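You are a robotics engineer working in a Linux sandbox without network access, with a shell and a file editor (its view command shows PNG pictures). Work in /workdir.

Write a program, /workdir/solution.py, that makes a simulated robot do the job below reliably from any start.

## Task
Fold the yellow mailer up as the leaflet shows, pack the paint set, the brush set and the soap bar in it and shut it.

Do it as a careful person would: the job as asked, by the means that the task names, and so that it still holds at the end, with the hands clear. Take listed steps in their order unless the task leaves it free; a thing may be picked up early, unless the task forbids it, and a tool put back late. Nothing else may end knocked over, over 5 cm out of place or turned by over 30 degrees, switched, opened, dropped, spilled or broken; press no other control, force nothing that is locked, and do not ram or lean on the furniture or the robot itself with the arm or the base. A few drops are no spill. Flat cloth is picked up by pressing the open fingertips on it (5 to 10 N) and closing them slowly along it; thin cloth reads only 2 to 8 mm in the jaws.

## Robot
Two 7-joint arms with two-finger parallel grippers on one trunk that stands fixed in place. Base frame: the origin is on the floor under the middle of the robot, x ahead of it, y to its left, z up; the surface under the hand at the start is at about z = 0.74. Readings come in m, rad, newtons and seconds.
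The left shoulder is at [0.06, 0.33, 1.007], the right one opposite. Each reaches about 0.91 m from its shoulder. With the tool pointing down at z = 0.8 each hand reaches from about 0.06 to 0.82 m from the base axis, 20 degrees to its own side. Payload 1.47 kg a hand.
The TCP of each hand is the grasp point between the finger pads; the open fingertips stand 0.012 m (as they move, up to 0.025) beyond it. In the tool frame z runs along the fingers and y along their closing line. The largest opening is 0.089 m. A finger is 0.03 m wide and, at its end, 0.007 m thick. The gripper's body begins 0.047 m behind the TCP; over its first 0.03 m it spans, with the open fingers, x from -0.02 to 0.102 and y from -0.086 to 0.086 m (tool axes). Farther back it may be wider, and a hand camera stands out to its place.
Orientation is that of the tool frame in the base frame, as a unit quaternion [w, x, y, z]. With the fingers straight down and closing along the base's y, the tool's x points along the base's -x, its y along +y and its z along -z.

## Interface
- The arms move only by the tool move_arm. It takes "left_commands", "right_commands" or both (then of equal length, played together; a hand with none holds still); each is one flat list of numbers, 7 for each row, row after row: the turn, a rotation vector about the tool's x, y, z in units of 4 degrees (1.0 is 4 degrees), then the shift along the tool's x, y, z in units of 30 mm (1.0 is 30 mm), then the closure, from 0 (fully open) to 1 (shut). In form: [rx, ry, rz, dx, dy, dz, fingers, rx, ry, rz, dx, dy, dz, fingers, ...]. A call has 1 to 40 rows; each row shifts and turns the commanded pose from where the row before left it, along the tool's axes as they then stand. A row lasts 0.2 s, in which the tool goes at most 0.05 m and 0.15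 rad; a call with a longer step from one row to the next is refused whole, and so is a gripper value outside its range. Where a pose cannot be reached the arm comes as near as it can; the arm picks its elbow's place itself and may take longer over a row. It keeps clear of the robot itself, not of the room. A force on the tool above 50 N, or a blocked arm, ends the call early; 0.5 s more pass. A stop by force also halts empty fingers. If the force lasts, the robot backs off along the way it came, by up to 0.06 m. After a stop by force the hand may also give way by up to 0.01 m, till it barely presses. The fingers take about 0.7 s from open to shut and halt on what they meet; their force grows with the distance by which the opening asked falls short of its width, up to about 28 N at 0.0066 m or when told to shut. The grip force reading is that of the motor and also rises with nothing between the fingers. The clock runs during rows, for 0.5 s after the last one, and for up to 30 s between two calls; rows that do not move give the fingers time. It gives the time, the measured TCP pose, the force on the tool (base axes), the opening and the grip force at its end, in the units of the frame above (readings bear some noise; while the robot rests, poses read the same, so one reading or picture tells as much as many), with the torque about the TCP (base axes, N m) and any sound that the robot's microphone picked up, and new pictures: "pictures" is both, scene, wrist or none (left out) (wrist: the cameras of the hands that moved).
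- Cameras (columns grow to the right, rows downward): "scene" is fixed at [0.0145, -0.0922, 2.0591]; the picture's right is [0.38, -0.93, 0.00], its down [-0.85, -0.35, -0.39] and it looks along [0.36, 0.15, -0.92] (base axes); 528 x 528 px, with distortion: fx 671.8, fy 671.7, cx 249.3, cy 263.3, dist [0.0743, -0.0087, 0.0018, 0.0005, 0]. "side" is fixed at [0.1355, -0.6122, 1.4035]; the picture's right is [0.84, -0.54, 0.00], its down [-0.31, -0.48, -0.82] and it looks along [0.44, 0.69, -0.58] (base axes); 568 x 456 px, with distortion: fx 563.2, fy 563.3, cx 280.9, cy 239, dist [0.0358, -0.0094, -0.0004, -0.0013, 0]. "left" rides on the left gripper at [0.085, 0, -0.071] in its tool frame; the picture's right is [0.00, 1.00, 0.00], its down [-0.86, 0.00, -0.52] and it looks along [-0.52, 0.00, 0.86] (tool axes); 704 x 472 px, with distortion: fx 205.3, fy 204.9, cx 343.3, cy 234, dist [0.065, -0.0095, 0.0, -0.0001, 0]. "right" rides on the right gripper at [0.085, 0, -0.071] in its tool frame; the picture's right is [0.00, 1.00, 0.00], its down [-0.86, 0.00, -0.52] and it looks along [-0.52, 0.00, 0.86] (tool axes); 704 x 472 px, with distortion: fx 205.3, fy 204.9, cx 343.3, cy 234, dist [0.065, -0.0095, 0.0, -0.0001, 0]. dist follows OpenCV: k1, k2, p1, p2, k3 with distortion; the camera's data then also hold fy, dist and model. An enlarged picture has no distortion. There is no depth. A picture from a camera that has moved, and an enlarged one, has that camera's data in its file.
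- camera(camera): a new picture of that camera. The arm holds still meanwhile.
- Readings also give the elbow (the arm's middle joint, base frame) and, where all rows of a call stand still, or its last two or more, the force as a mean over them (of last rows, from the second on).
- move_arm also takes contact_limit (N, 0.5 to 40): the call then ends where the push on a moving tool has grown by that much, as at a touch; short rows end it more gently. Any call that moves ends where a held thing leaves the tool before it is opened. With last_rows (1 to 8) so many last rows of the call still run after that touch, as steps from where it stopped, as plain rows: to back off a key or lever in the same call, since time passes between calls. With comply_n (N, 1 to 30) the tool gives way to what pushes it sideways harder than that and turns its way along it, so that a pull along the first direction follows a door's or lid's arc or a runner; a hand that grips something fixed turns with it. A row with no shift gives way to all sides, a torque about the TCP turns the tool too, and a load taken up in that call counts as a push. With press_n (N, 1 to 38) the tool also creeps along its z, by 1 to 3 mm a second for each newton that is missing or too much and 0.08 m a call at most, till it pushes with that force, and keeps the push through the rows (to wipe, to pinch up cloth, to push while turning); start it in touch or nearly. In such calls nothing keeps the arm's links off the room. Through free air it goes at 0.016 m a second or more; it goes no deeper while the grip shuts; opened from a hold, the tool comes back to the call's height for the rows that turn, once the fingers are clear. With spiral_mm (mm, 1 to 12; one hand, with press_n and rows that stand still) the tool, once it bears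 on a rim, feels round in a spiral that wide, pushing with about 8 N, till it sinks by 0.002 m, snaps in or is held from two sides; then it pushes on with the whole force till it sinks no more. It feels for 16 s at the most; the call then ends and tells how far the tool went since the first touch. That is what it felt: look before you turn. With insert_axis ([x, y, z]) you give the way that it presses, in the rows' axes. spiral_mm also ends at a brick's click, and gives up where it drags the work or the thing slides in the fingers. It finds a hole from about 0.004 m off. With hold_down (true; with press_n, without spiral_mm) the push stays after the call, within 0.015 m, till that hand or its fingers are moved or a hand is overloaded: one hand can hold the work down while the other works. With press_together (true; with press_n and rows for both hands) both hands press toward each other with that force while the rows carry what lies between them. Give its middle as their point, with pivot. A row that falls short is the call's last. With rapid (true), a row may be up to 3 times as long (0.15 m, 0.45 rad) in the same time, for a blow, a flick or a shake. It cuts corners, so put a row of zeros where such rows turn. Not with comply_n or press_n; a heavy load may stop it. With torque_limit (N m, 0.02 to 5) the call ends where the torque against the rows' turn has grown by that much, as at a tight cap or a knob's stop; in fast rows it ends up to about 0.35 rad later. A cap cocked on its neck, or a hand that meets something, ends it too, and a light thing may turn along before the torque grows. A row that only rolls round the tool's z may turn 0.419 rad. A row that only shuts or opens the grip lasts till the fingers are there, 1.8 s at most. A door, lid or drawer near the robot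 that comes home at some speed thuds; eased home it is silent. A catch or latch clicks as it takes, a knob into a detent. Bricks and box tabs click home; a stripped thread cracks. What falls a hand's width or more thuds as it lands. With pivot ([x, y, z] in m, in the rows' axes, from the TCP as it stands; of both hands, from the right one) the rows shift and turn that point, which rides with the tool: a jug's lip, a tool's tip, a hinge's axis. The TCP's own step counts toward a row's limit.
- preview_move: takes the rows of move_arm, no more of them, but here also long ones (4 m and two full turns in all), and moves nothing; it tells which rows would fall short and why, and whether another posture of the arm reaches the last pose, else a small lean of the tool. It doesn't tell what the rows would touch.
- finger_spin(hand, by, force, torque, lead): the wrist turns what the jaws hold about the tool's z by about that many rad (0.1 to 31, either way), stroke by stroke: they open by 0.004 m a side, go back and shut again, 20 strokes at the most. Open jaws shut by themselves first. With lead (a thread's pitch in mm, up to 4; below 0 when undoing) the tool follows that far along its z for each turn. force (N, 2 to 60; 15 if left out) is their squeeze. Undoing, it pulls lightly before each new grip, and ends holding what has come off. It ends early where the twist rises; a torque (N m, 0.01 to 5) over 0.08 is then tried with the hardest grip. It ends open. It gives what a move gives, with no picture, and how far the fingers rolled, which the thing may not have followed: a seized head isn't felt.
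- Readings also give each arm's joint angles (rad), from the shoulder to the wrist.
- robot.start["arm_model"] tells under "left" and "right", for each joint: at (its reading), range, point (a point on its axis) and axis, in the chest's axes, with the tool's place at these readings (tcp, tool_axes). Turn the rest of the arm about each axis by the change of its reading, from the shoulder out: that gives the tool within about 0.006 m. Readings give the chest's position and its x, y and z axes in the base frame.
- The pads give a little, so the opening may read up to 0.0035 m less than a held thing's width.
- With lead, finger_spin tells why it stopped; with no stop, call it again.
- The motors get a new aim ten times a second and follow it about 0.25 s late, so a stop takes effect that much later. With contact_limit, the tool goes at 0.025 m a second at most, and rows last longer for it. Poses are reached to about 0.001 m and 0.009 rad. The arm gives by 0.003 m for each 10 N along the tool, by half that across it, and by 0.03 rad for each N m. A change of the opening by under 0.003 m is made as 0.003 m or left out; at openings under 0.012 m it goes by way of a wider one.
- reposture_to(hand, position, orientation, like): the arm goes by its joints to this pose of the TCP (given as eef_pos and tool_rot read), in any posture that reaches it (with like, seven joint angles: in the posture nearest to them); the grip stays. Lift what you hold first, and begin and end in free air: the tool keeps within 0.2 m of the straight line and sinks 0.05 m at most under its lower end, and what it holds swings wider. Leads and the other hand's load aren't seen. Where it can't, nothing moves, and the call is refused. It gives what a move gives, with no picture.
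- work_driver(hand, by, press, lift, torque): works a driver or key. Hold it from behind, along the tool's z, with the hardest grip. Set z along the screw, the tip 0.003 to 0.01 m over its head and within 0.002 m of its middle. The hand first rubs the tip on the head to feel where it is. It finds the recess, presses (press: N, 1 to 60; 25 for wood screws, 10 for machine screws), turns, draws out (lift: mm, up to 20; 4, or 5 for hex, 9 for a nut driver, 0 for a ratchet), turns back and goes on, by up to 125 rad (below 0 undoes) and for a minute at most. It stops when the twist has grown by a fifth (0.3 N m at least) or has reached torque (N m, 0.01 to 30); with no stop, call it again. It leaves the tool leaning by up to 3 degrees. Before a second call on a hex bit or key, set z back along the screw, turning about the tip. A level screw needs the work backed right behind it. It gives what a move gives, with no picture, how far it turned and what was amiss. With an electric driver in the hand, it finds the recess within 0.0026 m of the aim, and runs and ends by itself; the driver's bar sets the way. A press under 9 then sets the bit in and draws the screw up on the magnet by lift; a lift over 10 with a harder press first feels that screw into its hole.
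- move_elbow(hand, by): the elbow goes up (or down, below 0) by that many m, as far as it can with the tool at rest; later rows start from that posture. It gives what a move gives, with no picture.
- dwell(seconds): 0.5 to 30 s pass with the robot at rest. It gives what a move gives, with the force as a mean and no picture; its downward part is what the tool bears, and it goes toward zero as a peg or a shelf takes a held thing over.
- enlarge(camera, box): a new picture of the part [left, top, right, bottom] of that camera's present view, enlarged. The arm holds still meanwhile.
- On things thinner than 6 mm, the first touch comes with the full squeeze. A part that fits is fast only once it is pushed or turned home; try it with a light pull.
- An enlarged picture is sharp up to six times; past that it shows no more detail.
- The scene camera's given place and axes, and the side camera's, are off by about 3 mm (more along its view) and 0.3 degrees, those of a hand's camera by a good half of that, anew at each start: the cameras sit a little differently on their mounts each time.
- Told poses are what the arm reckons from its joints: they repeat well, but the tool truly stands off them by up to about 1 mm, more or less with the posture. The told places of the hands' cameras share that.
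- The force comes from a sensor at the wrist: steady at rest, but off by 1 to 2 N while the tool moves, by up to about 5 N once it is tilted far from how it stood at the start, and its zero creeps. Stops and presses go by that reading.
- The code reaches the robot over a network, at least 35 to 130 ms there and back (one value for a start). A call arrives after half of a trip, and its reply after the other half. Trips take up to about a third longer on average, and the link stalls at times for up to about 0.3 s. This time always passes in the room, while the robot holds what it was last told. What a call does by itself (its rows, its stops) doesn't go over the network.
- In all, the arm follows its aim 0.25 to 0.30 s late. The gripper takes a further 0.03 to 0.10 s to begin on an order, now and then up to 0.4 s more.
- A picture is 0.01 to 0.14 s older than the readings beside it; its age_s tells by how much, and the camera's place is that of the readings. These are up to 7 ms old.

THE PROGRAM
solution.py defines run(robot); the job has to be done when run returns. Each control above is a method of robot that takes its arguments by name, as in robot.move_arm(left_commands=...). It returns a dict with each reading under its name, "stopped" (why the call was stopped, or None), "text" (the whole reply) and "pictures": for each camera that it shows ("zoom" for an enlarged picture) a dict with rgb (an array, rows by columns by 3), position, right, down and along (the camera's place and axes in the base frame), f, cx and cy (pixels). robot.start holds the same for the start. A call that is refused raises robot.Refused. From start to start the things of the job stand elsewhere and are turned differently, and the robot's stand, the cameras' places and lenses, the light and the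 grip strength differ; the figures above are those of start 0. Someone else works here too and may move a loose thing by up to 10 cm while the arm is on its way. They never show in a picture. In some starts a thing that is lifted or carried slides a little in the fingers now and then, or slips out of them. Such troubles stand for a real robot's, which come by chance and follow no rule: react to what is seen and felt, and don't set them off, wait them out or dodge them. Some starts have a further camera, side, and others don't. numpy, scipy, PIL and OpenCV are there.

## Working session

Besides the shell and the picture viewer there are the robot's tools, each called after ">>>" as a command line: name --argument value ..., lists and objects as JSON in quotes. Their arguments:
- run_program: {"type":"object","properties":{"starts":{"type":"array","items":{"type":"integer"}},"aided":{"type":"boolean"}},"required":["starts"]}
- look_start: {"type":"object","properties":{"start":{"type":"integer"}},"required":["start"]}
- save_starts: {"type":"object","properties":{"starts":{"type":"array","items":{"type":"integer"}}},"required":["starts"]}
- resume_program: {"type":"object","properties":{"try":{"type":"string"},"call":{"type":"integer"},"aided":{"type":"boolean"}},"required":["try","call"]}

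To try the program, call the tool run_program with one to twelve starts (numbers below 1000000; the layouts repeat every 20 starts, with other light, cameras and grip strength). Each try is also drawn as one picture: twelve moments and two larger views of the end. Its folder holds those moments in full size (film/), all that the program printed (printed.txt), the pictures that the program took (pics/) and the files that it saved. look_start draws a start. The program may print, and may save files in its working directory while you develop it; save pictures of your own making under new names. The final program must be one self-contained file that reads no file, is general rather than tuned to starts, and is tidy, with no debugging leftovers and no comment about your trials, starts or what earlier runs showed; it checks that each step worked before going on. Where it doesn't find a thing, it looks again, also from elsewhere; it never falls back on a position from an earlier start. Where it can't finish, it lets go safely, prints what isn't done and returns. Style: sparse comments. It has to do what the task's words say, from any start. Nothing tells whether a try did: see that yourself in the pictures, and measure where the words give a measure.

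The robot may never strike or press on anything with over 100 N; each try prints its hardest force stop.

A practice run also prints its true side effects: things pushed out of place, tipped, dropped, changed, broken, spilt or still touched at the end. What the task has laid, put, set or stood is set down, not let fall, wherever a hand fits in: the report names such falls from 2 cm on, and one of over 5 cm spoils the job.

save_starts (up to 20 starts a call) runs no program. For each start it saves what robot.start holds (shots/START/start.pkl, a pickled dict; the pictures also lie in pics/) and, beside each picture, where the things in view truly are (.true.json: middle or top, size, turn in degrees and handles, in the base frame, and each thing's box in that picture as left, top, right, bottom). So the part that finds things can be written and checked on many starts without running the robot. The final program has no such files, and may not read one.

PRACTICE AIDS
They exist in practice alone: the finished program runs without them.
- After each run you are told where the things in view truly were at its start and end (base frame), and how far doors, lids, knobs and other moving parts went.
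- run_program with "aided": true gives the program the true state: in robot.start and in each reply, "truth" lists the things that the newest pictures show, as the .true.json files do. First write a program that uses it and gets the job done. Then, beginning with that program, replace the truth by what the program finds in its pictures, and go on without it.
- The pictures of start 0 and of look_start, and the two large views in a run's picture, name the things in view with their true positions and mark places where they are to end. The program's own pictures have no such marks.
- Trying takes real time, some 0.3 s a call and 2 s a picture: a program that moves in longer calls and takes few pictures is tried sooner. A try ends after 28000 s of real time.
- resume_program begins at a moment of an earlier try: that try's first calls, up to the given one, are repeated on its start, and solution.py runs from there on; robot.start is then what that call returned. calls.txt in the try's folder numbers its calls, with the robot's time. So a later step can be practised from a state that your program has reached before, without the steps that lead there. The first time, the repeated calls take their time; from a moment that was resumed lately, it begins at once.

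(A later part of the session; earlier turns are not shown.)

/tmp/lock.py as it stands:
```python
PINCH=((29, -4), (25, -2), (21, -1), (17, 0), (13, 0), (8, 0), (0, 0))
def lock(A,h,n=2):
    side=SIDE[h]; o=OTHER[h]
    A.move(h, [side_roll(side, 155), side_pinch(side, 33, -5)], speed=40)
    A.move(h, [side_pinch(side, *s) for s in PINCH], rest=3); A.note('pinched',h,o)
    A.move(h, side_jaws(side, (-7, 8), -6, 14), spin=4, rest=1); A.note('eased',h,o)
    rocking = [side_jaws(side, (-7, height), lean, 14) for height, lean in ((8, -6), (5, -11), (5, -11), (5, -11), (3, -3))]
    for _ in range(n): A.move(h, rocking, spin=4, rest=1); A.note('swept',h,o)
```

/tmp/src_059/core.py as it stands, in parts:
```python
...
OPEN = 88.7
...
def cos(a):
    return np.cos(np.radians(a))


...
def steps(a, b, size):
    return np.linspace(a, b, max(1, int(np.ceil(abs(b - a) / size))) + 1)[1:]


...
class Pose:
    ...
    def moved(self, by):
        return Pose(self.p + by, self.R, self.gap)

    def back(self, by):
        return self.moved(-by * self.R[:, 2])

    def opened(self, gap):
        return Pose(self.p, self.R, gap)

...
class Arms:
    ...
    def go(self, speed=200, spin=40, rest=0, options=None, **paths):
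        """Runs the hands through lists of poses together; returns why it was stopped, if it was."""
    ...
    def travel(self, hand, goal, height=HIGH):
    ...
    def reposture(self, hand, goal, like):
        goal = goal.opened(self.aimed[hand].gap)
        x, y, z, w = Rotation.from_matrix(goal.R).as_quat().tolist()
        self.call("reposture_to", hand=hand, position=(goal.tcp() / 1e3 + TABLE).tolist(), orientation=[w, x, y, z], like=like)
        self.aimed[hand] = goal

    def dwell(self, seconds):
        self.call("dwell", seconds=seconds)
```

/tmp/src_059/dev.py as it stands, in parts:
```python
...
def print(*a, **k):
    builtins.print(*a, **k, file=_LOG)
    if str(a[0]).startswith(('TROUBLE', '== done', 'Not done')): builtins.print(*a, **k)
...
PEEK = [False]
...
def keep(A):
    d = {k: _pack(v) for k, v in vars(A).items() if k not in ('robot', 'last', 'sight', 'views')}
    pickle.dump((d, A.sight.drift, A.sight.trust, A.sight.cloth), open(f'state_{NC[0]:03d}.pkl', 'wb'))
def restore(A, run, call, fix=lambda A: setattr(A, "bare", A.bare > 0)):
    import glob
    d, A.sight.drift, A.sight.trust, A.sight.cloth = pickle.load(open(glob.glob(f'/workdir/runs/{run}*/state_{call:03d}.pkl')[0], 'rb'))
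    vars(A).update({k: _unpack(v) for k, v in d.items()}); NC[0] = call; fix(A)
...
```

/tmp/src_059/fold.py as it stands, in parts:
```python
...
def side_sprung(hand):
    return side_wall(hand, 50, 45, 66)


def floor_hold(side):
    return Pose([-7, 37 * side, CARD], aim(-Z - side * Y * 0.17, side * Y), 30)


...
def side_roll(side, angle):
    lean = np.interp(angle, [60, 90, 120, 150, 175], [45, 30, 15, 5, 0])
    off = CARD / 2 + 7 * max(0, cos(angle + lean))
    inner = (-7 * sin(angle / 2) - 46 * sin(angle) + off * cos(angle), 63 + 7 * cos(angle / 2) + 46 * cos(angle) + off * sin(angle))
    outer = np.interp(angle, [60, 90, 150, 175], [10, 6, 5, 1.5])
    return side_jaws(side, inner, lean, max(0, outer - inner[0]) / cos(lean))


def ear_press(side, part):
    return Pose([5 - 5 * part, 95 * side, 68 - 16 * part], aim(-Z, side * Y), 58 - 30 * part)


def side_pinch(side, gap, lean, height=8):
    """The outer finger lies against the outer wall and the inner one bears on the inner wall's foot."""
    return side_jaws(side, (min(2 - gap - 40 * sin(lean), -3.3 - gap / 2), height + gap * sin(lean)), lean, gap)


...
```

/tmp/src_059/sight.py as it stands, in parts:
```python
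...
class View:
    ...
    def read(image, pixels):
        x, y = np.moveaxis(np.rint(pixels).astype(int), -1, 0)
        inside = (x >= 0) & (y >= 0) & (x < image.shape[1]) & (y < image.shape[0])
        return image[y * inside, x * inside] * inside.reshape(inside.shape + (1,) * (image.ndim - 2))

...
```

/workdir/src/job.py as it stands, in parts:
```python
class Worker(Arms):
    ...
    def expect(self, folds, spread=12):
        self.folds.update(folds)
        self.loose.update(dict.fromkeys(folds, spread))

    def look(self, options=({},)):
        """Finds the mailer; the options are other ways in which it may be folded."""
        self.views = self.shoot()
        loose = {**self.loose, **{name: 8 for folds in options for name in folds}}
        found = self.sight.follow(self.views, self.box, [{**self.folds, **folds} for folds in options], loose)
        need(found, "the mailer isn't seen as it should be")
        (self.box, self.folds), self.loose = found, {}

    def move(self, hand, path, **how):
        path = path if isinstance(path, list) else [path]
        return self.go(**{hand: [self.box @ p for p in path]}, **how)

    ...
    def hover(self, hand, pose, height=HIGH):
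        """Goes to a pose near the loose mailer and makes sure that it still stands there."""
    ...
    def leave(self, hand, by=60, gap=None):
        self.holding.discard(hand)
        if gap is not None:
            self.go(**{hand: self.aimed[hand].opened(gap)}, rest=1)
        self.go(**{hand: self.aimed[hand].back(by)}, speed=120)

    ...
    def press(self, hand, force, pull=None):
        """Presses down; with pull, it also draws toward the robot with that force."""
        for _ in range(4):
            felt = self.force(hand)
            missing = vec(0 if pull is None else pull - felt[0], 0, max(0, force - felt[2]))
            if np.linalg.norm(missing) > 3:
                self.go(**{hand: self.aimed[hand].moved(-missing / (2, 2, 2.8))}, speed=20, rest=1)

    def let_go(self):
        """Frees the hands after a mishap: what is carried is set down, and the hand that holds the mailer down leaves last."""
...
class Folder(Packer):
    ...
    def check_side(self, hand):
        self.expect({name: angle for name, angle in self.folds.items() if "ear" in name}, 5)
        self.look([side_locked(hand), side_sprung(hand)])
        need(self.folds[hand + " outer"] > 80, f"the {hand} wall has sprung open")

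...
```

```bash
cd /workdir && cat > /tmp/q.py <<'E'
def variant():
    q = open('/tmp/queue').read().split()
    open('/tmp/queue', 'w').write(' '.join(q[1:])); print('VARIANT', q[0]); return q[0]
E
echo "lift floor base" > /tmp/queue
(cat /tmp/lock.py /tmp/q.py; cat <<'E'
def trial(A):
    restore(A,'060_start25',213); PEEK[0]=True; v=variant()
    if v=='lift':
        A.go(left=A.aimed['left'].moved(Z*25), speed=25); A.note('lifted','right','left')
    if v=='floor':
        A.go(left=A.aimed['left'].moved(Z*25), speed=25)
        A.travel('left', (A.box@floor_hold(1)).back(10), 80)
        A.move('left', floor_hold(1), speed=25); A.press('left',18); A.note('floor','right','left')
    lock(A,'right')
    print('== done')
E
) | ./mk
```

```text
(no output)
```

>>> resume_program --try "060_start25" --call 213 --aided true

```text
start 25: the program ran to its end; ended at 451 s after 16 calls; force stops 0; side effects: none; picture: runs/063_start25/film.png
truly, at the start (base frame, m): yellow mailer middle [0.525, -0.076, 0.741], turned -88.0 degrees; paint set middle [0.626, 0.279, 0.749], turned -51.0 degrees; yellow mailer inside top [0.529, -0.076, 0.743], turned -88.0 degrees; brush set middle [0.714, -0.3, 0.748], turned -80.0 degrees; soap bar middle [0.684, 0.174, 0.749], turned -9.0 degrees; yellow mailer right front ear middle [0.438, -0.197, 0.741], turned to -0.0 degrees (shut 90.0, open 0.0); yellow mailer right wall top middle [0.532, -0.236, 0.741], turned to 0.0 degrees (shut 90.0, open 0.0); yellow mailer right outer wall middle [0.53, -0.201, 0.741], turned to 0.0 degrees (shut 90.0, open 0.0); yellow mailer right inner wall middle [0.533, -0.27, 0.741], turned to 0.0 degrees (shut 90.0, open 0.0); yellow mailer front wall middle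 [0.432, -0.08, 0.741], turned to 0.0 degrees (shut 90.0, open 0.0); yellow mailer right back ear middle [0.621, -0.189, 0.741], turned to 0.0 degrees (shut 90.0, open 0.0); yellow mailer left inner wall middle [0.517, 0.118, 0.741], turned to 0.0 degrees (shut 90.0, open 0.0); yellow mailer left wall top middle [0.518, 0.084, 0.741], turned to 0.0 degrees (shut 90.0, open 0.0); yellow mailer left front ear middle [0.428, 0.037, 0.741], turned to -0.0 degrees (shut 90.0, open 0.0); yellow mailer back wall middle [0.618, -0.072, 0.741], turned to -0.0 degrees (shut 90.0, open 0.0); yellow mailer left outer wall middle [0.519, 0.049, 0.741], turned to 0.0 degrees (shut 90.0, open 0.0)
truly, at the end (base frame, m): yellow mailer middle [0.52, -0.002, 0.741], turned -90.0 degrees; paint set middle [0.521, 0.506, 0.749], turned 0.0 degrees; yellow mailer inside top [0.524, -0.002, 0.743], turned -90.0 degrees; brush set middle [0.522, -0.41, 0.748], turned 0.0 degrees; soap bar middle [0.522, 0.411, 0.749], turned 0.0 degrees; yellow mailer right outer wall middle [0.52, -0.095, 0.773], turned to 89.6 degrees (shut 90.0, open 0.0); yellow mailer right inner wall middle [0.52, -0.088, 0.775], turned to 98.8 degrees (shut 90.0, open 0.0); yellow mailer right front ear middle [0.485, -0.092, 0.773], turned to 89.5 degrees (shut 90.0, open 0.0); yellow mailer right wall top middle [0.52, -0.092, 0.805], turned to 80.4 degrees (shut 90.0, open 0.0); yellow mailer left back ear middle [0.555, 0.092, 0.773], turned to 82.2 degrees (shut 90.0, open 0.0); yellow mailer left front ear middle [0.484, 0.092, 0.773], turned to 81.1 degrees (shut 90.0, open 0.0); yellow mailer left lid wing middle [0.587, 0.104, 0.865], turned to -0.6 degrees (shut 90.0, open 0.0); yellow mailer left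 outer wall middle [0.52, 0.123, 0.742], turned to 0.0 degrees (shut 90.0, open 0.0); yellow mailer front wall middle [0.457, -0.002, 0.773], turned to 87.7 degrees (shut 90.0, open 0.0); yellow mailer left wall top middle [0.52, 0.158, 0.742], turned to -0.0 degrees (shut 90.0, open 0.0); yellow mailer back wall middle [0.583, -0.002, 0.773], turned to 87.8 degrees (shut 90.0, open 0.0)
truly, parts that move: yellow mailer right front ear turns from 90 (shut) to 0 (open) degrees: -0 at the start, -0 to 89.6 on the way, 89.5 at the end; yellow mailer right wall top turns from 90 (shut) to 0 (open) degrees: 0 at the start, 0 to 97.9 on the way, 80.4 at the end; yellow mailer right outer wall turns from 90 (shut) to 0 (open) degrees: 0 at the start, 0 to 89.9 on the way, 89.6 at the end; yellow mailer right inner wall turns from 90 (shut) to 0 (open) degrees: 0 at the start, 0 to 109.4 on the way, 98.8 at the end; yellow mailer front wall turns from 90 (shut) to 0 (open) degrees: 0 at the start, 0 to 90.8 on the way, 87.7 at the end; yellow mailer right back ear turns from 90 (shut) to 0 (open) degrees: 0 at the start, 0 to 0 on the way, 0 at the end; yellow mailer left inner wall turns from 90 (shut) to 0 (open) degrees: 0 at the start, 0 to 0 on the way, 0 at the end; yellow mailer left wall top turns from 90 (shut) to 0 (open) degrees: 0 at the start, 0 to 0 on the way, -0 at the end
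== done
```

>>> resume_program --try "060_start25" --call 213 --aided true

```text
start 25: the program ran to its end; ended at 455 s after 20 calls; force stops 0; side effects: kit box is still touched; kit box right side is still touched; picture: runs/064_start25/film.png
truly, at the start (base frame, m): yellow mailer middle [0.525, -0.076, 0.741], turned -88.0 degrees; paint set middle [0.626, 0.279, 0.749], turned -51.0 degrees; yellow mailer inside top [0.529, -0.076, 0.743], turned -88.0 degrees; brush set middle [0.714, -0.3, 0.748], turned -80.0 degrees; soap bar middle [0.684, 0.174, 0.749], turned -9.0 degrees; yellow mailer right front ear middle [0.438, -0.197, 0.741], turned to -0.0 degrees (shut 90.0, open 0.0); yellow mailer right wall top middle [0.532, -0.236, 0.741], turned to 0.0 degrees (shut 90.0, open 0.0); yellow mailer right outer wall middle [0.53, -0.201, 0.741], turned to 0.0 degrees (shut 90.0, open 0.0); yellow mailer right inner wall middle [0.533, -0.27, 0.741], turned to 0.0 degrees (shut 90.0, open 0.0); yellow mailer front wall middle [0.432, -0.08, 0.741], turned to 0.0 degrees (shut 90.0, open 0.0); yellow mailer right back ear middle [0.621, -0.189, 0.741], turned to 0.0 degrees (shut 90.0, open 0.0); yellow mailer left inner wall middle [0.517, 0.118, 0.741], turned to 0.0 degrees (shut 90.0, open 0.0); yellow mailer left wall top middle [0.518, 0.084, 0.741], turned to 0.0 degrees (shut 90.0, open 0.0); yellow mailer left front ear middle [0.428, 0.037, 0.741], turned to -0.0 degrees (shut 90.0, open 0.0); yellow mailer back wall middle [0.618, -0.072, 0.741], turned to -0.0 degrees (shut 90.0, open 0.0); yellow mailer left outer wall middle [0.519, 0.049, 0.741], turned to 0.0 degrees (shut 90.0, open 0.0)
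truly, at the end (base frame, m): yellow mailer middle [0.523, -0.004, 0.741], turned -90.0 degrees; paint set middle [0.521, 0.506, 0.749], turned 0.0 degrees; yellow mailer inside top [0.527, -0.004, 0.743], turned -90.0 degrees; brush set middle [0.522, -0.41, 0.748], turned 0.0 degrees; soap bar middle [0.522, 0.411, 0.749], turned 0.0 degrees; yellow mailer right inner wall middle [0.523, -0.09, 0.775], turned to 100.0 degrees (shut 90.0, open 0.0); yellow mailer right outer wall middle [0.523, -0.097, 0.773], turned to 90.1 degrees (shut 90.0, open 0.0); yellow mailer right front ear middle [0.486, -0.094, 0.774], turned to 89.7 degrees (shut 90.0, open 0.0); yellow mailer right wall top middle [0.523, -0.093, 0.805], turned to 79.3 degrees (shut 90.0, open 0.0); yellow mailer left front ear middle [0.484, 0.09, 0.774], turned to 81.3 degrees (shut 90.0, open 0.0); yellow mailer left back ear middle [0.56, 0.09, 0.774], turned to 82.4 degrees (shut 90.0, open 0.0); yellow mailer front wall middle [0.458, -0.004, 0.773], turned to 83.8 degrees (shut 90.0, open 0.0); yellow mailer back wall middle [0.587, -0.003, 0.773], turned to 83.9 degrees (shut 90.0, open 0.0); yellow mailer left outer wall middle [0.522, 0.121, 0.742], turned to 0.1 degrees (shut 90.0, open 0.0); yellow mailer left wall top middle [0.522, 0.156, 0.742], turned to -0.0 degrees (shut 90.0, open 0.0); yellow mailer right lid wing middle [0.599, -0.109, 0.865], turned to 0.3 degrees (shut 90.0, open 0.0)
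truly, parts that move: yellow mailer right front ear turns from 90 (shut) to 0 (open) degrees: -0 at the start, -0 to 90 on the way, 89.7 at the end; yellow mailer right wall top turns from 90 (shut) to 0 (open) degrees: 0 at the start, 0 to 98.8 on the way, 79.3 at the end; yellow mailer right outer wall turns from 90 (shut) to 0 (open) degrees: 0 at the start, 0 to 90.4 on the way, 90.1 at the end; yellow mailer right inner wall turns from 90 (shut) to 0 (open) degrees: 0 at the start, 0 to 109.4 on the way, 100 at the end; yellow mailer front wall turns from 90 (shut) to 0 (open) degrees: 0 at the start, 0 to 90.8 on the way, 83.8 at the end; yellow mailer right back ear turns from 90 (shut) to 0 (open) degrees: 0 at the start, 0 to 0 on the way, 0 at the end; yellow mailer left inner wall turns from 90 (shut) to 0 (open) degrees: 0 at the start, 0 to 0 on the way, 0 at the end; yellow mailer left wall top turns from 90 (shut) to 0 (open) degrees: 0 at the start, 0 to 0 on the way, -0 at the end
== done
```

```bash
cd /workdir && dev/log 063; dev/log 064
```

```text
#### runs/063_start25
VARIANT lift
   lifted #216 r [ -6.  -78.5  26.7] g40.0 F[-0.1  0.6  2.4] l [-0.1 94.7 66.9] g26.9 F[ 0.2 -0.1  0.3] [521.  -2.   0.] back:87.2 front:87.0 lbe:82.3 lfe:81.1 rfe:89.4 ri:42.2 ro:88.6 rt:97.9 TAB v45.5 z15.6
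   pinched #220 r [ -5.7 -90.2   8.8] g9.2 F[ 0.   0.2 -0.4] l [-0.1 95.  66.6] g26.9 F[ 0.3 -0.1  0.3] [520.  -1.   0.] back:83.2 front:83.2 lbe:82.2 lfe:81.1 rfe:89.6 ri:109.4 ro:89.9 rt:70.6 TAB v86.4 z2.8
   eased #223 r [ -5.9 -93.5  10.2] g12.9 F[ 0.  -0.1 -0.2] l [-0.1 94.8 66.7] g26.9 F[ 0.1 -0.1  0.3] [520.  -2.   0.] back:83.4 front:83.4 lbe:82.2 lfe:81.1 rfe:89.6 ri:104.7 ro:89.8 rt:75.5 TAB v86.4 z2.3
   swept #226 r [ -6.  -93.1   4.7] g14.0 F[ 0.2  0.  -0.1] l [-0.1 95.  66.6] g26.9 F[ 0.1 -0.1  0.2] [520.  -3.   0.] back:83.8 front:83.8 lbe:82.2 lfe:81.1 rfe:89.6 ri:100.3 ro:89.9 rt:79.0 TAB v85.4 z1.9
 #227 SOUND heard: click, click
   swept #229 r [ -5.7 -92.5   4.6] g14.0 F[-0.2  0.2 -0.1] l [-0.1 94.9 66.6] g26.9 F[0.2 0.1 0. ] [520.  -2.   0.] back:87.8 front:87.7 lbe:82.2 lfe:81.1 rfe:89.5 ri:98.8 ro:89.6 rt:80.4 TAB v85.2 z1.7
== done
#### runs/064_start25
VARIANT floor
   floor #220 r [ -6.2 -78.4  26.7] g40.0 F[0.7 0.8 1.7] l [-5.5 37.   5.3] g31.3 F[-5.5  4.4 16.4] [522.  -4.   0.] back:87.1 front:86.9 lbe:82.4 lfe:81.3 rfe:89.4 ri:41.0 ro:88.6 rt:97.8 TAB v44.4 z16.5
   pinched #224 r [ -5.  -93.4  10.5] g9.7 F[ 0.  -5.2  7.4] l [-5.3 36.9  5. ] g31.3 F[-5.2  4.4 16.2] [522.  -4.   0.] back:83.2 front:83.2 lbe:82.4 lfe:81.3 rfe:89.9 ri:109.4 ro:90.3 rt:70.6 TAB v86.4 z2.8
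   eased #227 r [ -5.7 -94.1   9.1] g14.0 F[ 0.2 -2.5  0.4] l [-5.2 36.9  5. ] g31.3 F[-5.1  4.3 16.2] [522.  -4.   0.] back:83.4 front:83.4 lbe:82.4 lfe:81.3 rfe:90.0 ri:105.4 ro:90.4 rt:73.7 TAB v85.3 z2.4
   swept #230 r [ -6.5 -92.8   4.1] g13.6 F[ 0.2 -0.8  0.4] l [-5.1 36.9  5. ] g31.3 F[-5.   4.3 16.3] [522.  -4.   0.] back:83.7 front:83.7 lbe:82.4 lfe:81.3 rfe:89.7 ri:102.4 ro:90.1 rt:76.8 TAB v85.3 z2.1
   swept #233 r [ -6.7 -92.5   4.2] g14.0 F[ 0.4 -1.2  0.7] l [-4.5 36.9  5.3] g30.8 F[-4.1  3.9 15.7] [523.  -4.   0.] back:83.9 front:83.8 lbe:82.4 lfe:81.3 rfe:89.7 ri:100.0 ro:90.1 rt:79.3 TAB v85.3 z1.8
== done
```

```bash
cd /workdir && dev/log 059:25 | sed -n '/== 5/,/MISHAP/p' | cut -c1-220; dev/log 059:20 | sed -n '/== 5/,/MISHAP/p' | cut -c1-220; dev/log 059:28 | sed -n '/== 5/,/== 7/p' | cut -c1-220; sed -n 185,200p runs/059_start25/calls.txt | cut -c1-200
```

```text
== 5 ('roll_side', ('right',)) #156 t361 28:19
  look #160 0.93 [520.3  -0.2  -0. ] err [ 0.3 -0.2 -0. ]  back:72 front:80 lbe:84 lfe:82 rbe:85 rfe:82
  look #173 0.88 [520.1  -0.8  -0. ] err [ 0.1  0.2 -0. ]  back:71 front:80 lbe:84 lfe:82 rbe:84 rfe:81
 #181 r q [-1.45  1.4   1.31  2.2  -0.68  0.83 -2.9 ]
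   low #191 r [ -5.9 -82.5   8.6] g32.4 F[-0.5 -0.5  3. ]
   pinched #192 r [ -6.2 -89.7   9.6] g9.2 F[0.6 0.3 3. ]
   swept #193 r [ -6.3 -92.9   4.6] g13.6 F[0.6 1.3 0.2]
   swept #194 r [ -6.1 -92.4   4.7] g13.6 F[ 0.4  1.2 -0.4]
   swept #195 r [ -5.7 -91.8   4.9] g13.6 F[ 0.5  1.  -0.5]
   swept #196 r [ -6.  -90.7   5.1] g13.6 F[-1.   2.   1.2]
   low #197 r [ -5.5 -81.3   8.2] g32.9 F[ 0.3 -1.5  0.9]
   pinched #198 r [ -6.5 -87.4   9.1] g9.2 F[0.3 2.8 0.2]
   swept #199 r [ -6.4 -90.4   5.6] g14.5 F[0.1 2.4 1.5]
   swept #200 r [ -6.1 -90.4   5.3] g14.5 F[-0.5  1.8  0.5]
   swept #201 r [ -6.6 -89.4   4.9] g13.6 F[-1.   1.7  0.8]
   swept #202 r [ -5.9 -89.2   5.2] g13.6 F[0.1 2.1 1.1]
  look #208 0.98 [524.    0.6   0.8] err [-1.   0.6 -0.2]  front:81 lbe:84 lfe:80/84 rbe:86 rfe:83 ri:64/68 ro:51 rt:51/47
roll side: the right wall has sprung open
  MISHAP #208 l [519.6  94.8 111.4] g26.9 F[ 0.4 -0.1 -0.1] [ 0.4  0.3  0.1  2.  -0.   0.9  2.1] r [513.9 -85.   83.7] g31.5 F[0.  0.  0.3] [-0.6  0.7  1.2  2.  -0.8  1.1 -2.1]
== 5 ('roll_side', ('right',)) #166 t366 27:45
  look #170 0.90 [521.1   0.6  -0.1] err [ 1.1 -0.4 -0.1]  back:72 front:80 lbe:84 lfe:83 rbe:83 rfe:82
  look #183 0.87 [520.4   0.4  -0.1] err [ 1.4 -0.6 -0.1]  back:71 front:80 lbe:84 lfe:83 rbe:82 rfe:82
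 #191 r q [-1.45  1.4   1.31  2.2  -0.69  0.82 -2.9 ]
   low #201 r [ -6.3 -81.9   8.4] g32.3 F[0.2 2.5 0.2]
   pinched #202 r [ -6.  -89.3   9.7] g9.6 F[1.1 2.4 1.9]
   swept #203 r [ -6.  -91.6   5.2] g14.4 F[1.1 2.7 0.8]
   swept #204 r [ -6.2 -91.6   5.2] g14.4 F[1.1 2.6 0.5]
   swept #205 r [ -6.2 -91.3   5.1] g14.4 F[-0.1  2.5  1.3]
   swept #206 r [ -6.3 -91.    5. ] g14.4 F[ 0.3  2.1 -0.6]
   low #207 r [ -5.3 -81.9   8.2] g33.3 F[ 0.9 -2.5  1.6]
   pinched #208 r [ -6.2 -87.4   9.1] g9.1 F[-0.3  2.6 -0.4]
   swept #209 r [ -6.1 -90.9   4.8] g14.4 F[ 0.3  1.5 -0.6]
   swept #210 r [ -6.3 -90.5   4.7] g14.1 F[-0.6  1.5  0.1]
   swept #211 r [ -5.9 -90.4   5. ] g14.1 F[ 0.3  1.  -0.5]
   swept #212 r [ -6.2 -89.4   4.8] g14.1 F[-0.2  0.6 -0.1]
  look #218 0.97 [523.9   1.5   0.2] err [-0.1  0.5  0.2]  front:80 lbe:84 lfe:80/84 rbe:84 rfe:83 ri:64/68 ro:51 rt:51/46
roll side: the right wall has sprung open
  MISHAP #218 l [519.9  95.5 111.1] g27.2 F[-0.2 -0.3 -0.5] [ 0.4  0.3  0.1  2.  -0.   0.9  2.1] r [513.7 -83.7  83.5] g32.0 F[ 0.1 -0.2 -0.1] [-0.6  0.7  1.3  2.  -0.8  1.1 -2.1]
== 5 ('roll_side', ('right',)) #175 t374 28:33
  look #179 0.94 [521.7   0.2  -0.1] err [ 0.7 -0.8 -0.1]  back:73 front:80 lbe:83 lfe:83 rbe:83 rfe:82
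  look #192 0.91 [522.2   0.1   0. ] err [0.2 0.1 0. ]  back:71 front:80 lbe:83 lfe:83 rbe:82 rfe:81
 #200 r q [-1.45  1.4   1.32  2.19 -0.68  0.83 -2.9 ]
   low #210 r [ -6.2 -81.8   8.6] g32.8 F[0.4 0.6 0.5]
   pinched #211 r [ -6.3 -89.7   9.8] g9.4 F[-0.4  0.2  2.1]
 #212 SOUND heard: click, click
   swept #212 r [ -6.7 -92.5   4.8] g15.2 F[-0.3  1.  -0.2]
   swept #213 r [ -6.2 -92.    4.8] g14.0 F[0.  0.7 0.1]
   seated #219 r [ -3.5 -87.4  65.7] g0.0 F[-7.6 -6.4 24.5]
 #223 reposture right [ 0.1 -0.3 -0.5  2.3  0.4  1.4  1.1]
  look #226 0.96 [527.1   0.7  -0.2] err [ 2.1 -0.3 -0.2]  lbe:83 lfe:81/85
== 6 ('roll_side', ('left',)) #226 t470 30:54
  look #230 0.88 [527.4   0.1  -0.1] err [ 2.4 -0.9 -0.1]  lbe:83 lfe:81/85
  look #243 0.87 [522.6   0.6  -0. ] err [ 1.6 -1.4 -0. ]  lbe:83 lfe:82
 #251 l q [-1.44  1.41  1.31  2.18 -0.68  0.83 -2.91]
   low #255 l [-4.9 83.5  9.1] g33.1 F[-0.4  1.2  2.8]
   pinched #256 l [-5.1 92.1 10.3] g9.4 F[1.6 4.1 4.8]
 #257 SOUND heard: click, click
   swept #257 l [-6.1 92.5  5.2] g14.0 F[ 0.3 -0.5 -0.1]
   swept #258 l [-5.9 92.1  4.9] g14.0 F[ 0.3 -0.4 -0.1]
 #261 t539 r [515.1 -45.4  48.3] e[ -0.5   2.7 -16.9] a0.3 F[-0.3  0.1  0.2] g30.0 stopped in row 3 (right hand): the held thing left the tool; the commanded pose is now the measured one
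   seated #266 l [-4.2 86.9 64.9] g0.0 F[-8.8  5.1 26.3]
 #270 reposture left [ 0.1 -0.3 -0.5  2.3  0.4  1.4  1.1]
  look #273 0.96 [525.4   3.5   0.1] err [2.4 0.5 0.1]  li:86/90 lt:93/90
== 7 ('pack', ('soap bar',)) #273 t563 33:06
185 412.6 s move_arm
186 413.6 s move_arm
187 414.6 s move_arm
188 415.7 s move_arm
189 416.7 s move_arm
190 418.6 s move_arm
191 420.0 s move_arm
192 423.0 s move_arm
193 429.5 s move_arm
194 435.1 s move_arm
195 440.8 s move_arm
196 446.4 s move_arm
197 448.3 s move_arm
198 455.8 s move_arm
199 462.2 s move_arm
200 467.9 s move_arm
```

```bash
cd /workdir && ls runs/059_start25 runs/059_start25/film runs/059_start20/film; ls runs/059_start25/pics | tr '\n' ' ' | cut -c1-2500; cat runs/059_start25/printed.txt | tail -5 | cut -c1-300
```

```text
runs/059_start20/film:
00_0s.png
01_79s.png
02_156s.png
03_318s.png
04_485s.png
05_576s.png
06_730s.png
07_855s.png
08_931s.png
09_1025s.png
10_1106s.png
11_1162s.png

runs/059_start25:
calls.txt
film
film.png
log.txt
look_005.pkl
look_048.pkl
look_054.pkl
look_058.pkl
look_065.pkl
look_074.pkl
look_090.pkl
look_110.pkl
look_114.pkl
look_133.pkl
look_137.pkl
look_156.pkl
look_160.pkl
look_173.pkl
look_208.pkl
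look_221.pkl
look_225.pkl
look_252.pkl
look_265.pkl
look_269.pkl
look_297.pkl
look_310.pkl
look_314.pkl
look_342.pkl
look_355.pkl
look_359.pkl
look_394.pkl
look_408.pkl
look_412.pkl
look_447.pkl
look_460.pkl
look_464.pkl
look_499.pkl
pics
printed.txt
solution.py
state_000.pkl
state_005.pkl
state_090.pkl
state_110.pkl
state_133.pkl
state_156.pkl
state_211.pkl
state_255.pkl
state_300.pkl
state_345.pkl
state_397.pkl
state_450.pkl
state_502.pkl

runs/059_start25/film:
00_0s.png
01_81s.png
02_141s.png
03_295s.png
04_483s.png
05_558s.png
06_655s.png
07_747s.png
08_870s.png
09_965s.png
10_1050s.png
11_1108s.png
000_left.json 000_left.png 000_right.json 000_right.png 000_scene.json 000_scene.png 000_side.json 000_side.png 005_scene.json 005_scene.png 006_left.json 006_left.png 007_right.json 007_right.png 010_left.json 010_left.png 027_left.json 027_left.png 044_right.json 044_right.png 061_scene.json 061_scene.png 062_left.json 062_left.png 063_right.json 063_right.png 068_scene.json 068_scene.png 069_left.json 069_left.png 070_right.json 070_right.png 072_scene.json 072_scene.png 073_left.json 073_left.png 074_right.json 074_right.png 081_scene.json 081_scene.png 082_left.json 082_left.png 083_right.json 083_right.png 091_scene.json 091_scene.png 092_left.json 092_left.png 093_right.json 093_right.png 110_scene.json 110_scene.png 111_left.json 111_left.png 112_right.json 112_right.png 134_scene.json 134_scene.png 135_left.json 135_left.png 136_right.json 136_right.png 138_scene.json 138_scene.png 139_left.json 139_left.png 140_right.json 140_right.png 159_scene.json 159_scene.png 160_left.json 160_left.png 161_right.json 161_right.png 163_scene.json 163_scene.png 164_left.json 164_left.png 165_right.json 165_right.png 184_scene.json 184_scene.png 185_left.json 185_left.png 186_right.json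 186_right.png 188_scene.json 188_scene.png 189_left.json 189_left.png 190_right.json 190_right.png 201_scene.json 201_scene.png 202_left.json 202_left.png 203_right.json 203_right.png 239_scene.json 239_scene.png 240_left.json 240_left.png 241_right.json 241_right.png 242_scene.json 242_scene.png 243_left.json 243_left.png 244_right.json 244_right.png 252_scene.json 252_scene.png 253_left.json 253_left.png 254_right.json 254_right.png 256_scene.json 256_scene.png 257_left.json 257_left.png 258_right.json 258_right.png 284_scene.json 284_scene.png 285_left.json 285_left.png 286_right.json 286_right.png 287_scene.json 287_scene.png 288_left.json 288_left.png 289_right.json 289_right.png 297_scene.json 297_scene.png 298_left.json 298_left.png 299_right.json 299_right.png 301_scene.json 301_scene.png 302_left.json 302_left.png 303_right.json 303_right.png 330_scene.json 330_scene.png 331_left.json 331_left.png 332_right.json 332_right.png 333_scene.json 333_scene.png 334_left.json 334_left.png 335_right.json 335_right.png 343_scene.json 343_scene.png 344_left.json 344_left.png 345_right.json 345_right.png 347_scene.json 347_scene.png 348_left.json 348_left.png 349_right.json 349_right.png 376_scene.json 376_scene.png 377_left.json 377_left.png 378_right.json 378_right.png 379_scene.
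Not done roll the right wall over and lock it 509
```

```bash
cd /workdir
(cat <<'E'
def trial(A):
    restore(A,'060_start25',213); h='right'; side=-1
    A.move(h, [side_roll(side, 155), side_pinch(side, 33, -5)], speed=40)
    A.move(h, [side_pinch(side, *s) for s in ((29, -4), (25, -2), (21, -1), (17, 0), (14.5,0))], rest=3)
    A.dwell(25)
    A.move(h, side_pinch(side, 32, 0, 12).moved(side * Y * 8), speed=30)
    A.leave(h, 70); A.leave('left', 70)
    try: A.check_side(h)
    except Trouble as e: print(e)
    A.let_go()
    A.expect({name: angle for name, angle in A.folds.items() if angle > 10}, 8)
    A.look([{}, side_sprung(h)])
    keep(A); print('== done', NC[0])
E
) | ./mk
```

```text
(no output)
```

>>> resume_program --try "060_start25" --call 213 --aided true

```text
start 25: the program ran to its end; ended at 480 s after 22 calls; force stops 0; side effects: none; picture: runs/065_start25/film.png
truly, at the start (base frame, m): yellow mailer middle [0.525, -0.076, 0.741], turned -88.0 degrees; paint set middle [0.626, 0.279, 0.749], turned -51.0 degrees; yellow mailer inside top [0.529, -0.076, 0.743], turned -88.0 degrees; brush set middle [0.714, -0.3, 0.748], turned -80.0 degrees; soap bar middle [0.684, 0.174, 0.749], turned -9.0 degrees; yellow mailer right front ear middle [0.438, -0.197, 0.741], turned to -0.0 degrees (shut 90.0, open 0.0); yellow mailer right wall top middle [0.532, -0.236, 0.741], turned to 0.0 degrees (shut 90.0, open 0.0); yellow mailer right outer wall middle [0.53, -0.201, 0.741], turned to 0.0 degrees (shut 90.0, open 0.0); yellow mailer right inner wall middle [0.533, -0.27, 0.741], turned to 0.0 degrees (shut 90.0, open 0.0); yellow mailer front wall middle [0.432, -0.08, 0.741], turned to 0.0 degrees (shut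 90.0, open 0.0); yellow mailer right back ear middle [0.621, -0.189, 0.741], turned to 0.0 degrees (shut 90.0, open 0.0); yellow mailer left inner wall middle [0.517, 0.118, 0.741], turned to 0.0 degrees (shut 90.0, open 0.0); yellow mailer left wall top middle [0.518, 0.084, 0.741], turned to 0.0 degrees (shut 90.0, open 0.0); yellow mailer left front ear middle [0.428, 0.037, 0.741], turned to -0.0 degrees (shut 90.0, open 0.0); yellow mailer back wall middle [0.618, -0.072, 0.741], turned to -0.0 degrees (shut 90.0, open 0.0); yellow mailer left outer wall middle [0.519, 0.049, 0.741], turned to 0.0 degrees (shut 90.0, open 0.0)
truly, at the end (base frame, m): yellow mailer middle [0.522, -0.002, 0.741], turned -89.0 degrees; paint set middle [0.521, 0.506, 0.749], turned 0.0 degrees; yellow mailer inside top [0.526, -0.002, 0.743], turned -89.0 degrees; brush set middle [0.522, -0.41, 0.748], turned 0.0 degrees; soap bar middle [0.522, 0.411, 0.749], turned 0.0 degrees; yellow mailer left inner wall middle [0.518, 0.192, 0.743], turned to 0.0 degrees (shut 90.0, open 0.0); yellow mailer right wall top middle [0.524, -0.134, 0.794], turned to 53.8 degrees (shut 90.0, open 0.0); yellow mailer right inner wall middle [0.523, -0.103, 0.805], turned to 60.2 degrees (shut 90.0, open 0.0); yellow mailer left wall top middle [0.519, 0.158, 0.742], turned to -0.0 degrees (shut 90.0, open 0.0); yellow mailer left lid wing middle [0.606, 0.105, 0.863], turned to -0.6 degrees (shut 90.0, open 0.0); yellow mailer right lid wing middle [0.609, -0.106, 0.863], turned to 0.3 degrees (shut 90.0, open 0.0); yellow mailer right front ear middle [0.483, -0.096, 0.776], turned to 82.2 degrees (shut 90.0, open 0.0); yellow mailer left front ear middle [0.48, 0.092, 0.776], turned to 80.4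 degrees (shut 90.0, open 0.0); yellow mailer right outer wall middle [0.523, -0.115, 0.766], turned to 51.4 degrees (shut 90.0, open 0.0); yellow mailer left outer wall middle [0.519, 0.123, 0.742], turned to 0.7 degrees (shut 90.0, open 0.0); yellow mailer right back ear middle [0.563, -0.094, 0.776], turned to 84.2 degrees (shut 90.0, open 0.0)
truly, parts that move: yellow mailer right front ear turns from 90 (shut) to 0 (open) degrees: -0 at the start, -0 to 89.5 on the way, 82.2 at the end; yellow mailer right wall top turns from 90 (shut) to 0 (open) degrees: 0 at the start, 0 to 98 on the way, 53.8 at the end; yellow mailer right outer wall turns from 90 (shut) to 0 (open) degrees: 0 at the start, 0 to 89.5 on the way, 51.4 at the end; yellow mailer right inner wall turns from 90 (shut) to 0 (open) degrees: 0 at the start, 0 to 102.4 on the way, 60.2 at the end; yellow mailer front wall turns from 90 (shut) to 0 (open) degrees: 0 at the start, 0 to 91 on the way, 80.5 at the end; yellow mailer right back ear turns from 90 (shut) to 0 (open) degrees: 0 at the start, 0 to 84.2 on the way, 84.2 at the end; yellow mailer left inner wall turns from 90 (shut) to 0 (open) degrees: 0 at the start, 0 to 0 on the way, 0 at the end; yellow mailer left wall top turns from 90 (shut) to 0 (open) degrees: 0 at the start, 0 to 0 on the way, -0 at the end
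== done 235
```

```bash
cd /workdir && dev/log 065; ls runs/065*/pics | tail -8
```

```text
#### runs/065_start25
  look #222 0.98 [521.2  -1.8   0.8] err [-0.8  0.2 -0.2]  back:79 front:80 lbe:82 lfe:80/84 rbe:84 rfe:82 ri:60/67 ro:51 rt:54/46
the right wall has sprung open
  MISHAP #222 l [519.5  94.6 111.2] g26.9 F[ 0.2 -0.2  0.3] [ 0.4  0.3  0.1  2.  -0.   0.9  2.1] r [514.5 -87.3  82.5] g32.0 F[ 0.2  0.2 -0.1] [-0.6  0.7  1.3  2.  -0.8  1.1 -2.1]
   truly front:80 lbe:82 lfe:80 rbe:84 rfe:82 ri:60 ro:51 rt:54 soap bar [522. 411.   9.] paint set [521. 506.   9.] brush set [ 522. -410.    8.]
 #232 reposture right [ 0.1 -0.3 -0.5  2.3  0.4  1.4  1.1]
  look #235 0.96 [521.7  -3.1   1. ] err [-0.3 -1.1  0. ]  lfe:80/84 rbe:84 rfe:82 ri:60/68 ro:51 rt:54/47
== done 235
266_right.json
266_right.png
274_scene.json
274_scene.png
275_left.json
275_left.png
276_right.json
276_right.png
```

```bash
cd /workdir && dev/log 059:25 | sed -n '/MISHAP #208/,/MISHAP #3/p' | cut -c1-200 | head -50
```

```text
  MISHAP #208 l [519.6  94.8 111.4] g26.9 F[ 0.4 -0.1 -0.1] [ 0.4  0.3  0.1  2.  -0.   0.9  2.1] r [513.9 -85.   83.7] g31.5 F[0.  0.  0.3] [-0.6  0.7  1.2  2.  -0.8  1.1 -2.1]
   truly front:81 lbe:84 lfe:80 rbe:86 rfe:83 ri:64 ro:51 rt:51 soap bar [522. 411.   9.] paint set [521. 506.   9.] brush set [ 522. -410.    8.]
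 #218 reposture right [ 0.1 -0.3 -0.5  2.3  0.4  1.4  1.1]
  look #221 0.95 [524.8  -0.4   0.9] err [-0.2 -0.4 -0.1]  lbe:84 lfe:80/84 rfe:83 ri:64 ro:51 rt:51/46
  look #225 0.92 [524.5   0.2   1. ] err [-0.5  0.2  0. ]  back:80 front:81 lbe:84 lfe:80/84 rfe:83 ri:64
   low #243 r [ -0.6 -71.7  30.8] g60.7 F[-1.5  4.6 27.4]
 #244 t545 r [524.7 -79.6  29.2] e[ 4.   9.7 16.5] a1.6 F[-0.8  7.2 24.7] g59.6 
   pinched #244 r [ -1.3 -79.8  29.2] g59.6 F[-0.8  7.2 24.7]
   low #245 r [ -1.7 -81.3  23.6] g63.7 F[-1.8 -4.3 19.1]
   pinched #246 r [ -2.1 -85.7  23. ] g65.1 F[ 1.1  2.2 14.1]
  look #252 0.30 [524.5   0.2   1. ] err [ 0.5 19.2  0. ] tilt 11 back:78 front:78/83 lbe:66/84 lfe:65/84 rbe:86 rfe:86 ri:118/66 ro:76/51 rt:-9/46
roll side: the mailer isn't seen as it should be
  MISHAP #252 l [522.2  94.6 103.2] g27.6 F[ 0.3 -0.1  0. ] [ 0.5  0.3 -0.   2.   0.   0.9  2.1] r [519.9 -87.   86.9] g58.9 F[ 0.1  0.2 -0.5] [-0.5  0.6  1.1  2.  -0.7  1.  -2.2]
   truly back:78 front:78 lbe:66 lfe:65 rbe:86 rfe:86 ri:118 ro:75 rt:-9 soap bar [522. 411.   9.] paint set [521. 506.   9.] brush set [ 522. -410.    8.]
 #262 reposture right [ 0.1 -0.3 -0.5  2.3  0.4  1.4  1.1]
  look #265 0.90 [525.2   3.7   2.9] err [ 0.2 -1.3 -0.1]  lbe:66/84 lfe:65/84 rfe:82 ri:70/66 ro:51 rt:8/45
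  look #269 0.84 [524.8   4.3   2.9] err [-0.2 -0.7 -0.1]  back:73 front:78 lbe:66/84 lfe:65/84 rbe:85 rfe:82
 #280 t607 l [517.5  49.1  90.5] e[ -7.8 -47.   19.5] a8.3 F[ 0.1 -0.3  0.3] g43.7 stopped in row 3 (right hand): the held thing left the tool; the commanded pose is now the measured one
   low #288 r [ -3.6 -80.5  25.1] g55.9 F[-5.6 -6.9 25.5]
 #289 t621 r [525.3 -76.4  25.3] e[ 1.9  8.9 13.3] a0.8 F[-0.2  7.2 17.5] g55.7 
   pinched #289 r [ -3.5 -80.7  25.3] g55.7 F[-0.2  7.2 17.5]
   low #290 r [ -4.4 -83.3  23.7] g57.3 F[ -7.1 -10.4  25.2]
 #291 t626 r [524.7 -78.2  24.6] e[ 1.2  7.2 12.6] a0.7 F[-2.3  3.8 19.2] g55.9 
   pinched #291 r [ -4.3 -82.4  24.6] g55.9 F[-2.3  3.8 19.2]
  look #297 0.36 [524.8   4.3   2.9] err [  1.8 -11.7  -0.1] tilt 10 lbe:66/84 lfe:66/84 lo:3 rbe:84 rfe:77/83 ri:65 ro:56/48 rt:18/45
roll side: the mailer isn't seen as it should be
  MISHAP #297 l [519.6  99.1 102.2] g27.6 F[ 0.  -0.2  0.3] [ 0.6  0.3 -0.1  2.   0.   0.9  2.1] r [523.1 -82.3  86. ] g53.6 F[-0.1  0.2 -0.1] [-0.5  0.7  1.1  1.9 -0.7  1.  -2.2]
   truly lbe:66 lfe:66 lo:3 rbe:84 rfe:77 ri:65 ro:56 rt:18 soap bar [522. 411.   9.] paint set [521. 506.   9.] brush set [ 522. -410.    8.]
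 #307 reposture right [ 0.1 -0.3 -0.5  2.3  0.4  1.4  1.1]
  look #310 0.93 [516.6  28.9   0.3] err [ 0.6 -0.1  0.3]  lbe:66/84 lfe:66/84 rfe:77/83 ri:62/21 ro:51 rt:13/20
  look #314 0.95 [516.4  29.3   0.3] err [0.4 0.3 0.3]  back:71 front:72 lbe:66/84 lfe:66/84 rbe:84 rfe:77/83
   low #332 r [ -4.3 -74.3  27.4] g39.1 F[-4.2  0.8 30.9]
   pinched #333 r [ -4.2 -85.4  26.5] g39.1 F[-5.5 -3.1 29.5]
   low #334 r [ -4.2 -76.2  26.2] g39.1 F[-5.2 -4.4 31. ]
   pinched #335 r [ -3.9 -85.9  25.1] g39.1 F[-4.9 -3.3 28.5]
 #337 t716 r [510.7 -57.4  82.9] e[-0.1  0.3 -0.4] a0.1 F[-0.1  0.4  0.8] g33.1 stopped in row 3 (right hand): the held thing left the tool; the commanded pose is now the measured one
  look #342 0.86 [513.   52.9  -0.9] err [0.  0.9 0.1]  lbe:67/84 lfe:66/84 rbe:79/85 rfe:80/83 ri:69/66 ro:25/50 rt:16/45
roll side: the right wall has sprung open
  MISHAP #342 l [515.  123.6 105.2] g28.1 F[ 0.  -0.1  0.3] [ 0.7  0.2 -0.3  2.1  0.1  0.9  1.9] r [510.6 -57.3  83. ] g31.5 F[0.1 0.5 0.7] [-0.6  1.1  1.5  1.9 -1.1  1.3 -1.9]
```

```bash
cd /workdir && cat > /tmp/retry.py <<'E'
def trial(s):
    restore(s,'065_start25',235); PEEK[0]=True; hand='right'; side, holder = -1, 'left'
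    s.hover(holder, floor_hold(-side).back(80), 100)
    s.move(holder, floor_hold(-side).back(10), speed=80)
    s.move(holder, floor_hold(-side), speed=25)
    s.press(holder, 18); s.note('floor', hand, holder)
    first = side_roll(side, 60).opened(OPEN).moved(side * Y * 60 * cos(s.folds[hand + " outer"]))
    s.go(**{hand: s.aimed[hand].opened(first.gap)})
    s.reposture(hand, s.box @ first.moved(Z * 150 + side * Y * 30), [-1.6, 1.3, 1.2, 2.45, -0.7, 0.7, -2.9])
    s.move(hand, first.moved(Z * 25)); s.note('above', hand, holder)
    s.move(hand, first, speed=70); s.note('first', hand, holder)
    for a in steps(50, 85, 10):
        s.move(hand, side_roll(side, a), speed=40); s.note(f'r{a:.0f}', hand, holder)
    s.travel(holder, s.box @ ear_press(-side, 0).moved(Z * 5), 90)
    s.move(holder, [ear_press(-side, t) for t in np.linspace(0, 1, 6)], speed=15)
    s.press(holder, 14); s.note('held', hand, holder)
    for a in steps(85, 125, 10):
        s.move(hand, side_roll(side, a), speed=40); s.note(f'r{a:.0f}', hand, holder)
    print('== done')
E
./mk < /tmp/retry.py
```

```text
(no output)
```

>>> resume_program --try "065_start25" --call 235 --aided true

```text
start 25: the program ran to its end; ended at 521 s after 51 calls; force stops 0; side effects: kit box left front ear is still touched; kit box left back ear is still touched; kit box right side is still touched; kit box right roll is still touched; kit box right inner is still touched; picture: runs/066_start25/film.png
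truly, at the start (base frame, m): yellow mailer middle [0.525, -0.076, 0.741], turned -88.0 degrees; paint set middle [0.626, 0.279, 0.749], turned -51.0 degrees; yellow mailer inside top [0.529, -0.076, 0.743], turned -88.0 degrees; brush set middle [0.714, -0.3, 0.748], turned -80.0 degrees; soap bar middle [0.684, 0.174, 0.749], turned -9.0 degrees; yellow mailer right front ear middle [0.438, -0.197, 0.741], turned to -0.0 degrees (shut 90.0, open 0.0); yellow mailer right wall top middle [0.532, -0.236, 0.741], turned to 0.0 degrees (shut 90.0, open 0.0); yellow mailer right outer wall middle [0.53, -0.201, 0.741], turned to 0.0 degrees (shut 90.0, open 0.0); yellow mailer right inner wall middle [0.533, -0.27, 0.741], turned to 0.0 degrees (shut 90.0, open 0.0); yellow mailer front wall middle [0.432, -0.08, 0.741], turned to 0.0 degrees (shut 90.0, open 0.0); yellow mailer right back ear middle [0.621, -0.189, 0.741], turned to 0.0 degrees (shut 90.0, open 0.0); yellow mailer left inner wall middle [0.517, 0.118, 0.741], turned to 0.0 degrees (shut 90.0, open 0.0); yellow mailer left wall top middle [0.518, 0.084, 0.741], turned to 0.0 degrees (shut 90.0, open 0.0); yellow mailer left front ear middle [0.428, 0.037, 0.741], turned to -0.0 degrees (shut 90.0, open 0.0); yellow mailer back wall middle [0.618, -0.072, 0.741], turned to -0.0 degrees (shut 90.0, open 0.0); yellow mailer left outer wall middle [0.519, 0.049, 0.741], turned to 0.0 degrees (shut 90.0, open 0.0)
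truly, at the end (base frame, m): yellow mailer middle [0.523, 0.008, 0.741], turned -89.0 degrees; paint set middle [0.521, 0.506, 0.749], turned 0.0 degrees; yellow mailer inside top [0.527, 0.008, 0.743], turned -89.0 degrees; brush set middle [0.522, -0.41, 0.748], turned 0.0 degrees; soap bar middle [0.522, 0.411, 0.749], turned 0.0 degrees; yellow mailer right inner wall middle [0.525, -0.074, 0.807], turned to 103.9 degrees (shut 90.0, open 0.0); yellow mailer right wall top middle [0.526, -0.104, 0.805], turned to 6.5 degrees (shut 90.0, open 0.0); yellow mailer right outer wall middle [0.526, -0.094, 0.772], turned to 73.0 degrees (shut 90.0, open 0.0); yellow mailer left front ear middle [0.48, 0.104, 0.777], turned to 76.0 degrees (shut 90.0, open 0.0); yellow mailer left back ear middle [0.562, 0.105, 0.776], turned to 76.8 degrees (shut 90.0, open 0.0); yellow mailer right front ear middle [0.484, -0.085, 0.777], turned to 84.9 degrees (shut 90.0, open 0.0); yellow mailer right back ear middle [0.567, -0.074, 0.776], turned to 105.4 degrees (shut 90.0, open 0.0); yellow mailer left outer wall middle [0.521, 0.133, 0.742], turned to 0.0 degrees (shut 90.0, open 0.0); yellow mailer left wall top middle [0.52, 0.168, 0.742], turned to -0.0 degrees (shut 90.0, open 0.0); yellow mailer right lid wing middle [0.612, -0.095, 0.863], turned to 0.3 degrees (shut 90.0, open 0.0); yellow mailer front wall middle [0.455, 0.007, 0.772], turned to 78.0 degrees (shut 90.0, open 0.0)
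truly, parts that move: yellow mailer right front ear turns from 90 (shut) to 0 (open) degrees: -0 at the start, -0 to 89.5 on the way, 84.9 at the end; yellow mailer right wall top turns from 90 (shut) to 0 (open) degrees: 0 at the start, 0 to 98 on the way, 6.5 at the end; yellow mailer right outer wall turns from 90 (shut) to 0 (open) degrees: 0 at the start, 0 to 89.5 on the way, 73 at the end; yellow mailer right inner wall turns from 90 (shut) to 0 (open) degrees: 0 at the start, 0 to 103.9 on the way, 103.9 at the end; yellow mailer front wall turns from 90 (shut) to 0 (open) degrees: 0 at the start, 0 to 91 on the way, 78 at the end; yellow mailer right back ear turns from 90 (shut) to 0 (open) degrees: 0 at the start, 0 to 105.4 on the way, 105.4 at the end; yellow mailer left inner wall turns from 90 (shut) to 0 (open) degrees: 0 at the start, 0 to 0 on the way, 0 at the end; yellow mailer left wall top turns from 90 (shut) to 0 (open) degrees: 0 at the start, 0 to 0 on the way, -0 at the end
== done
```

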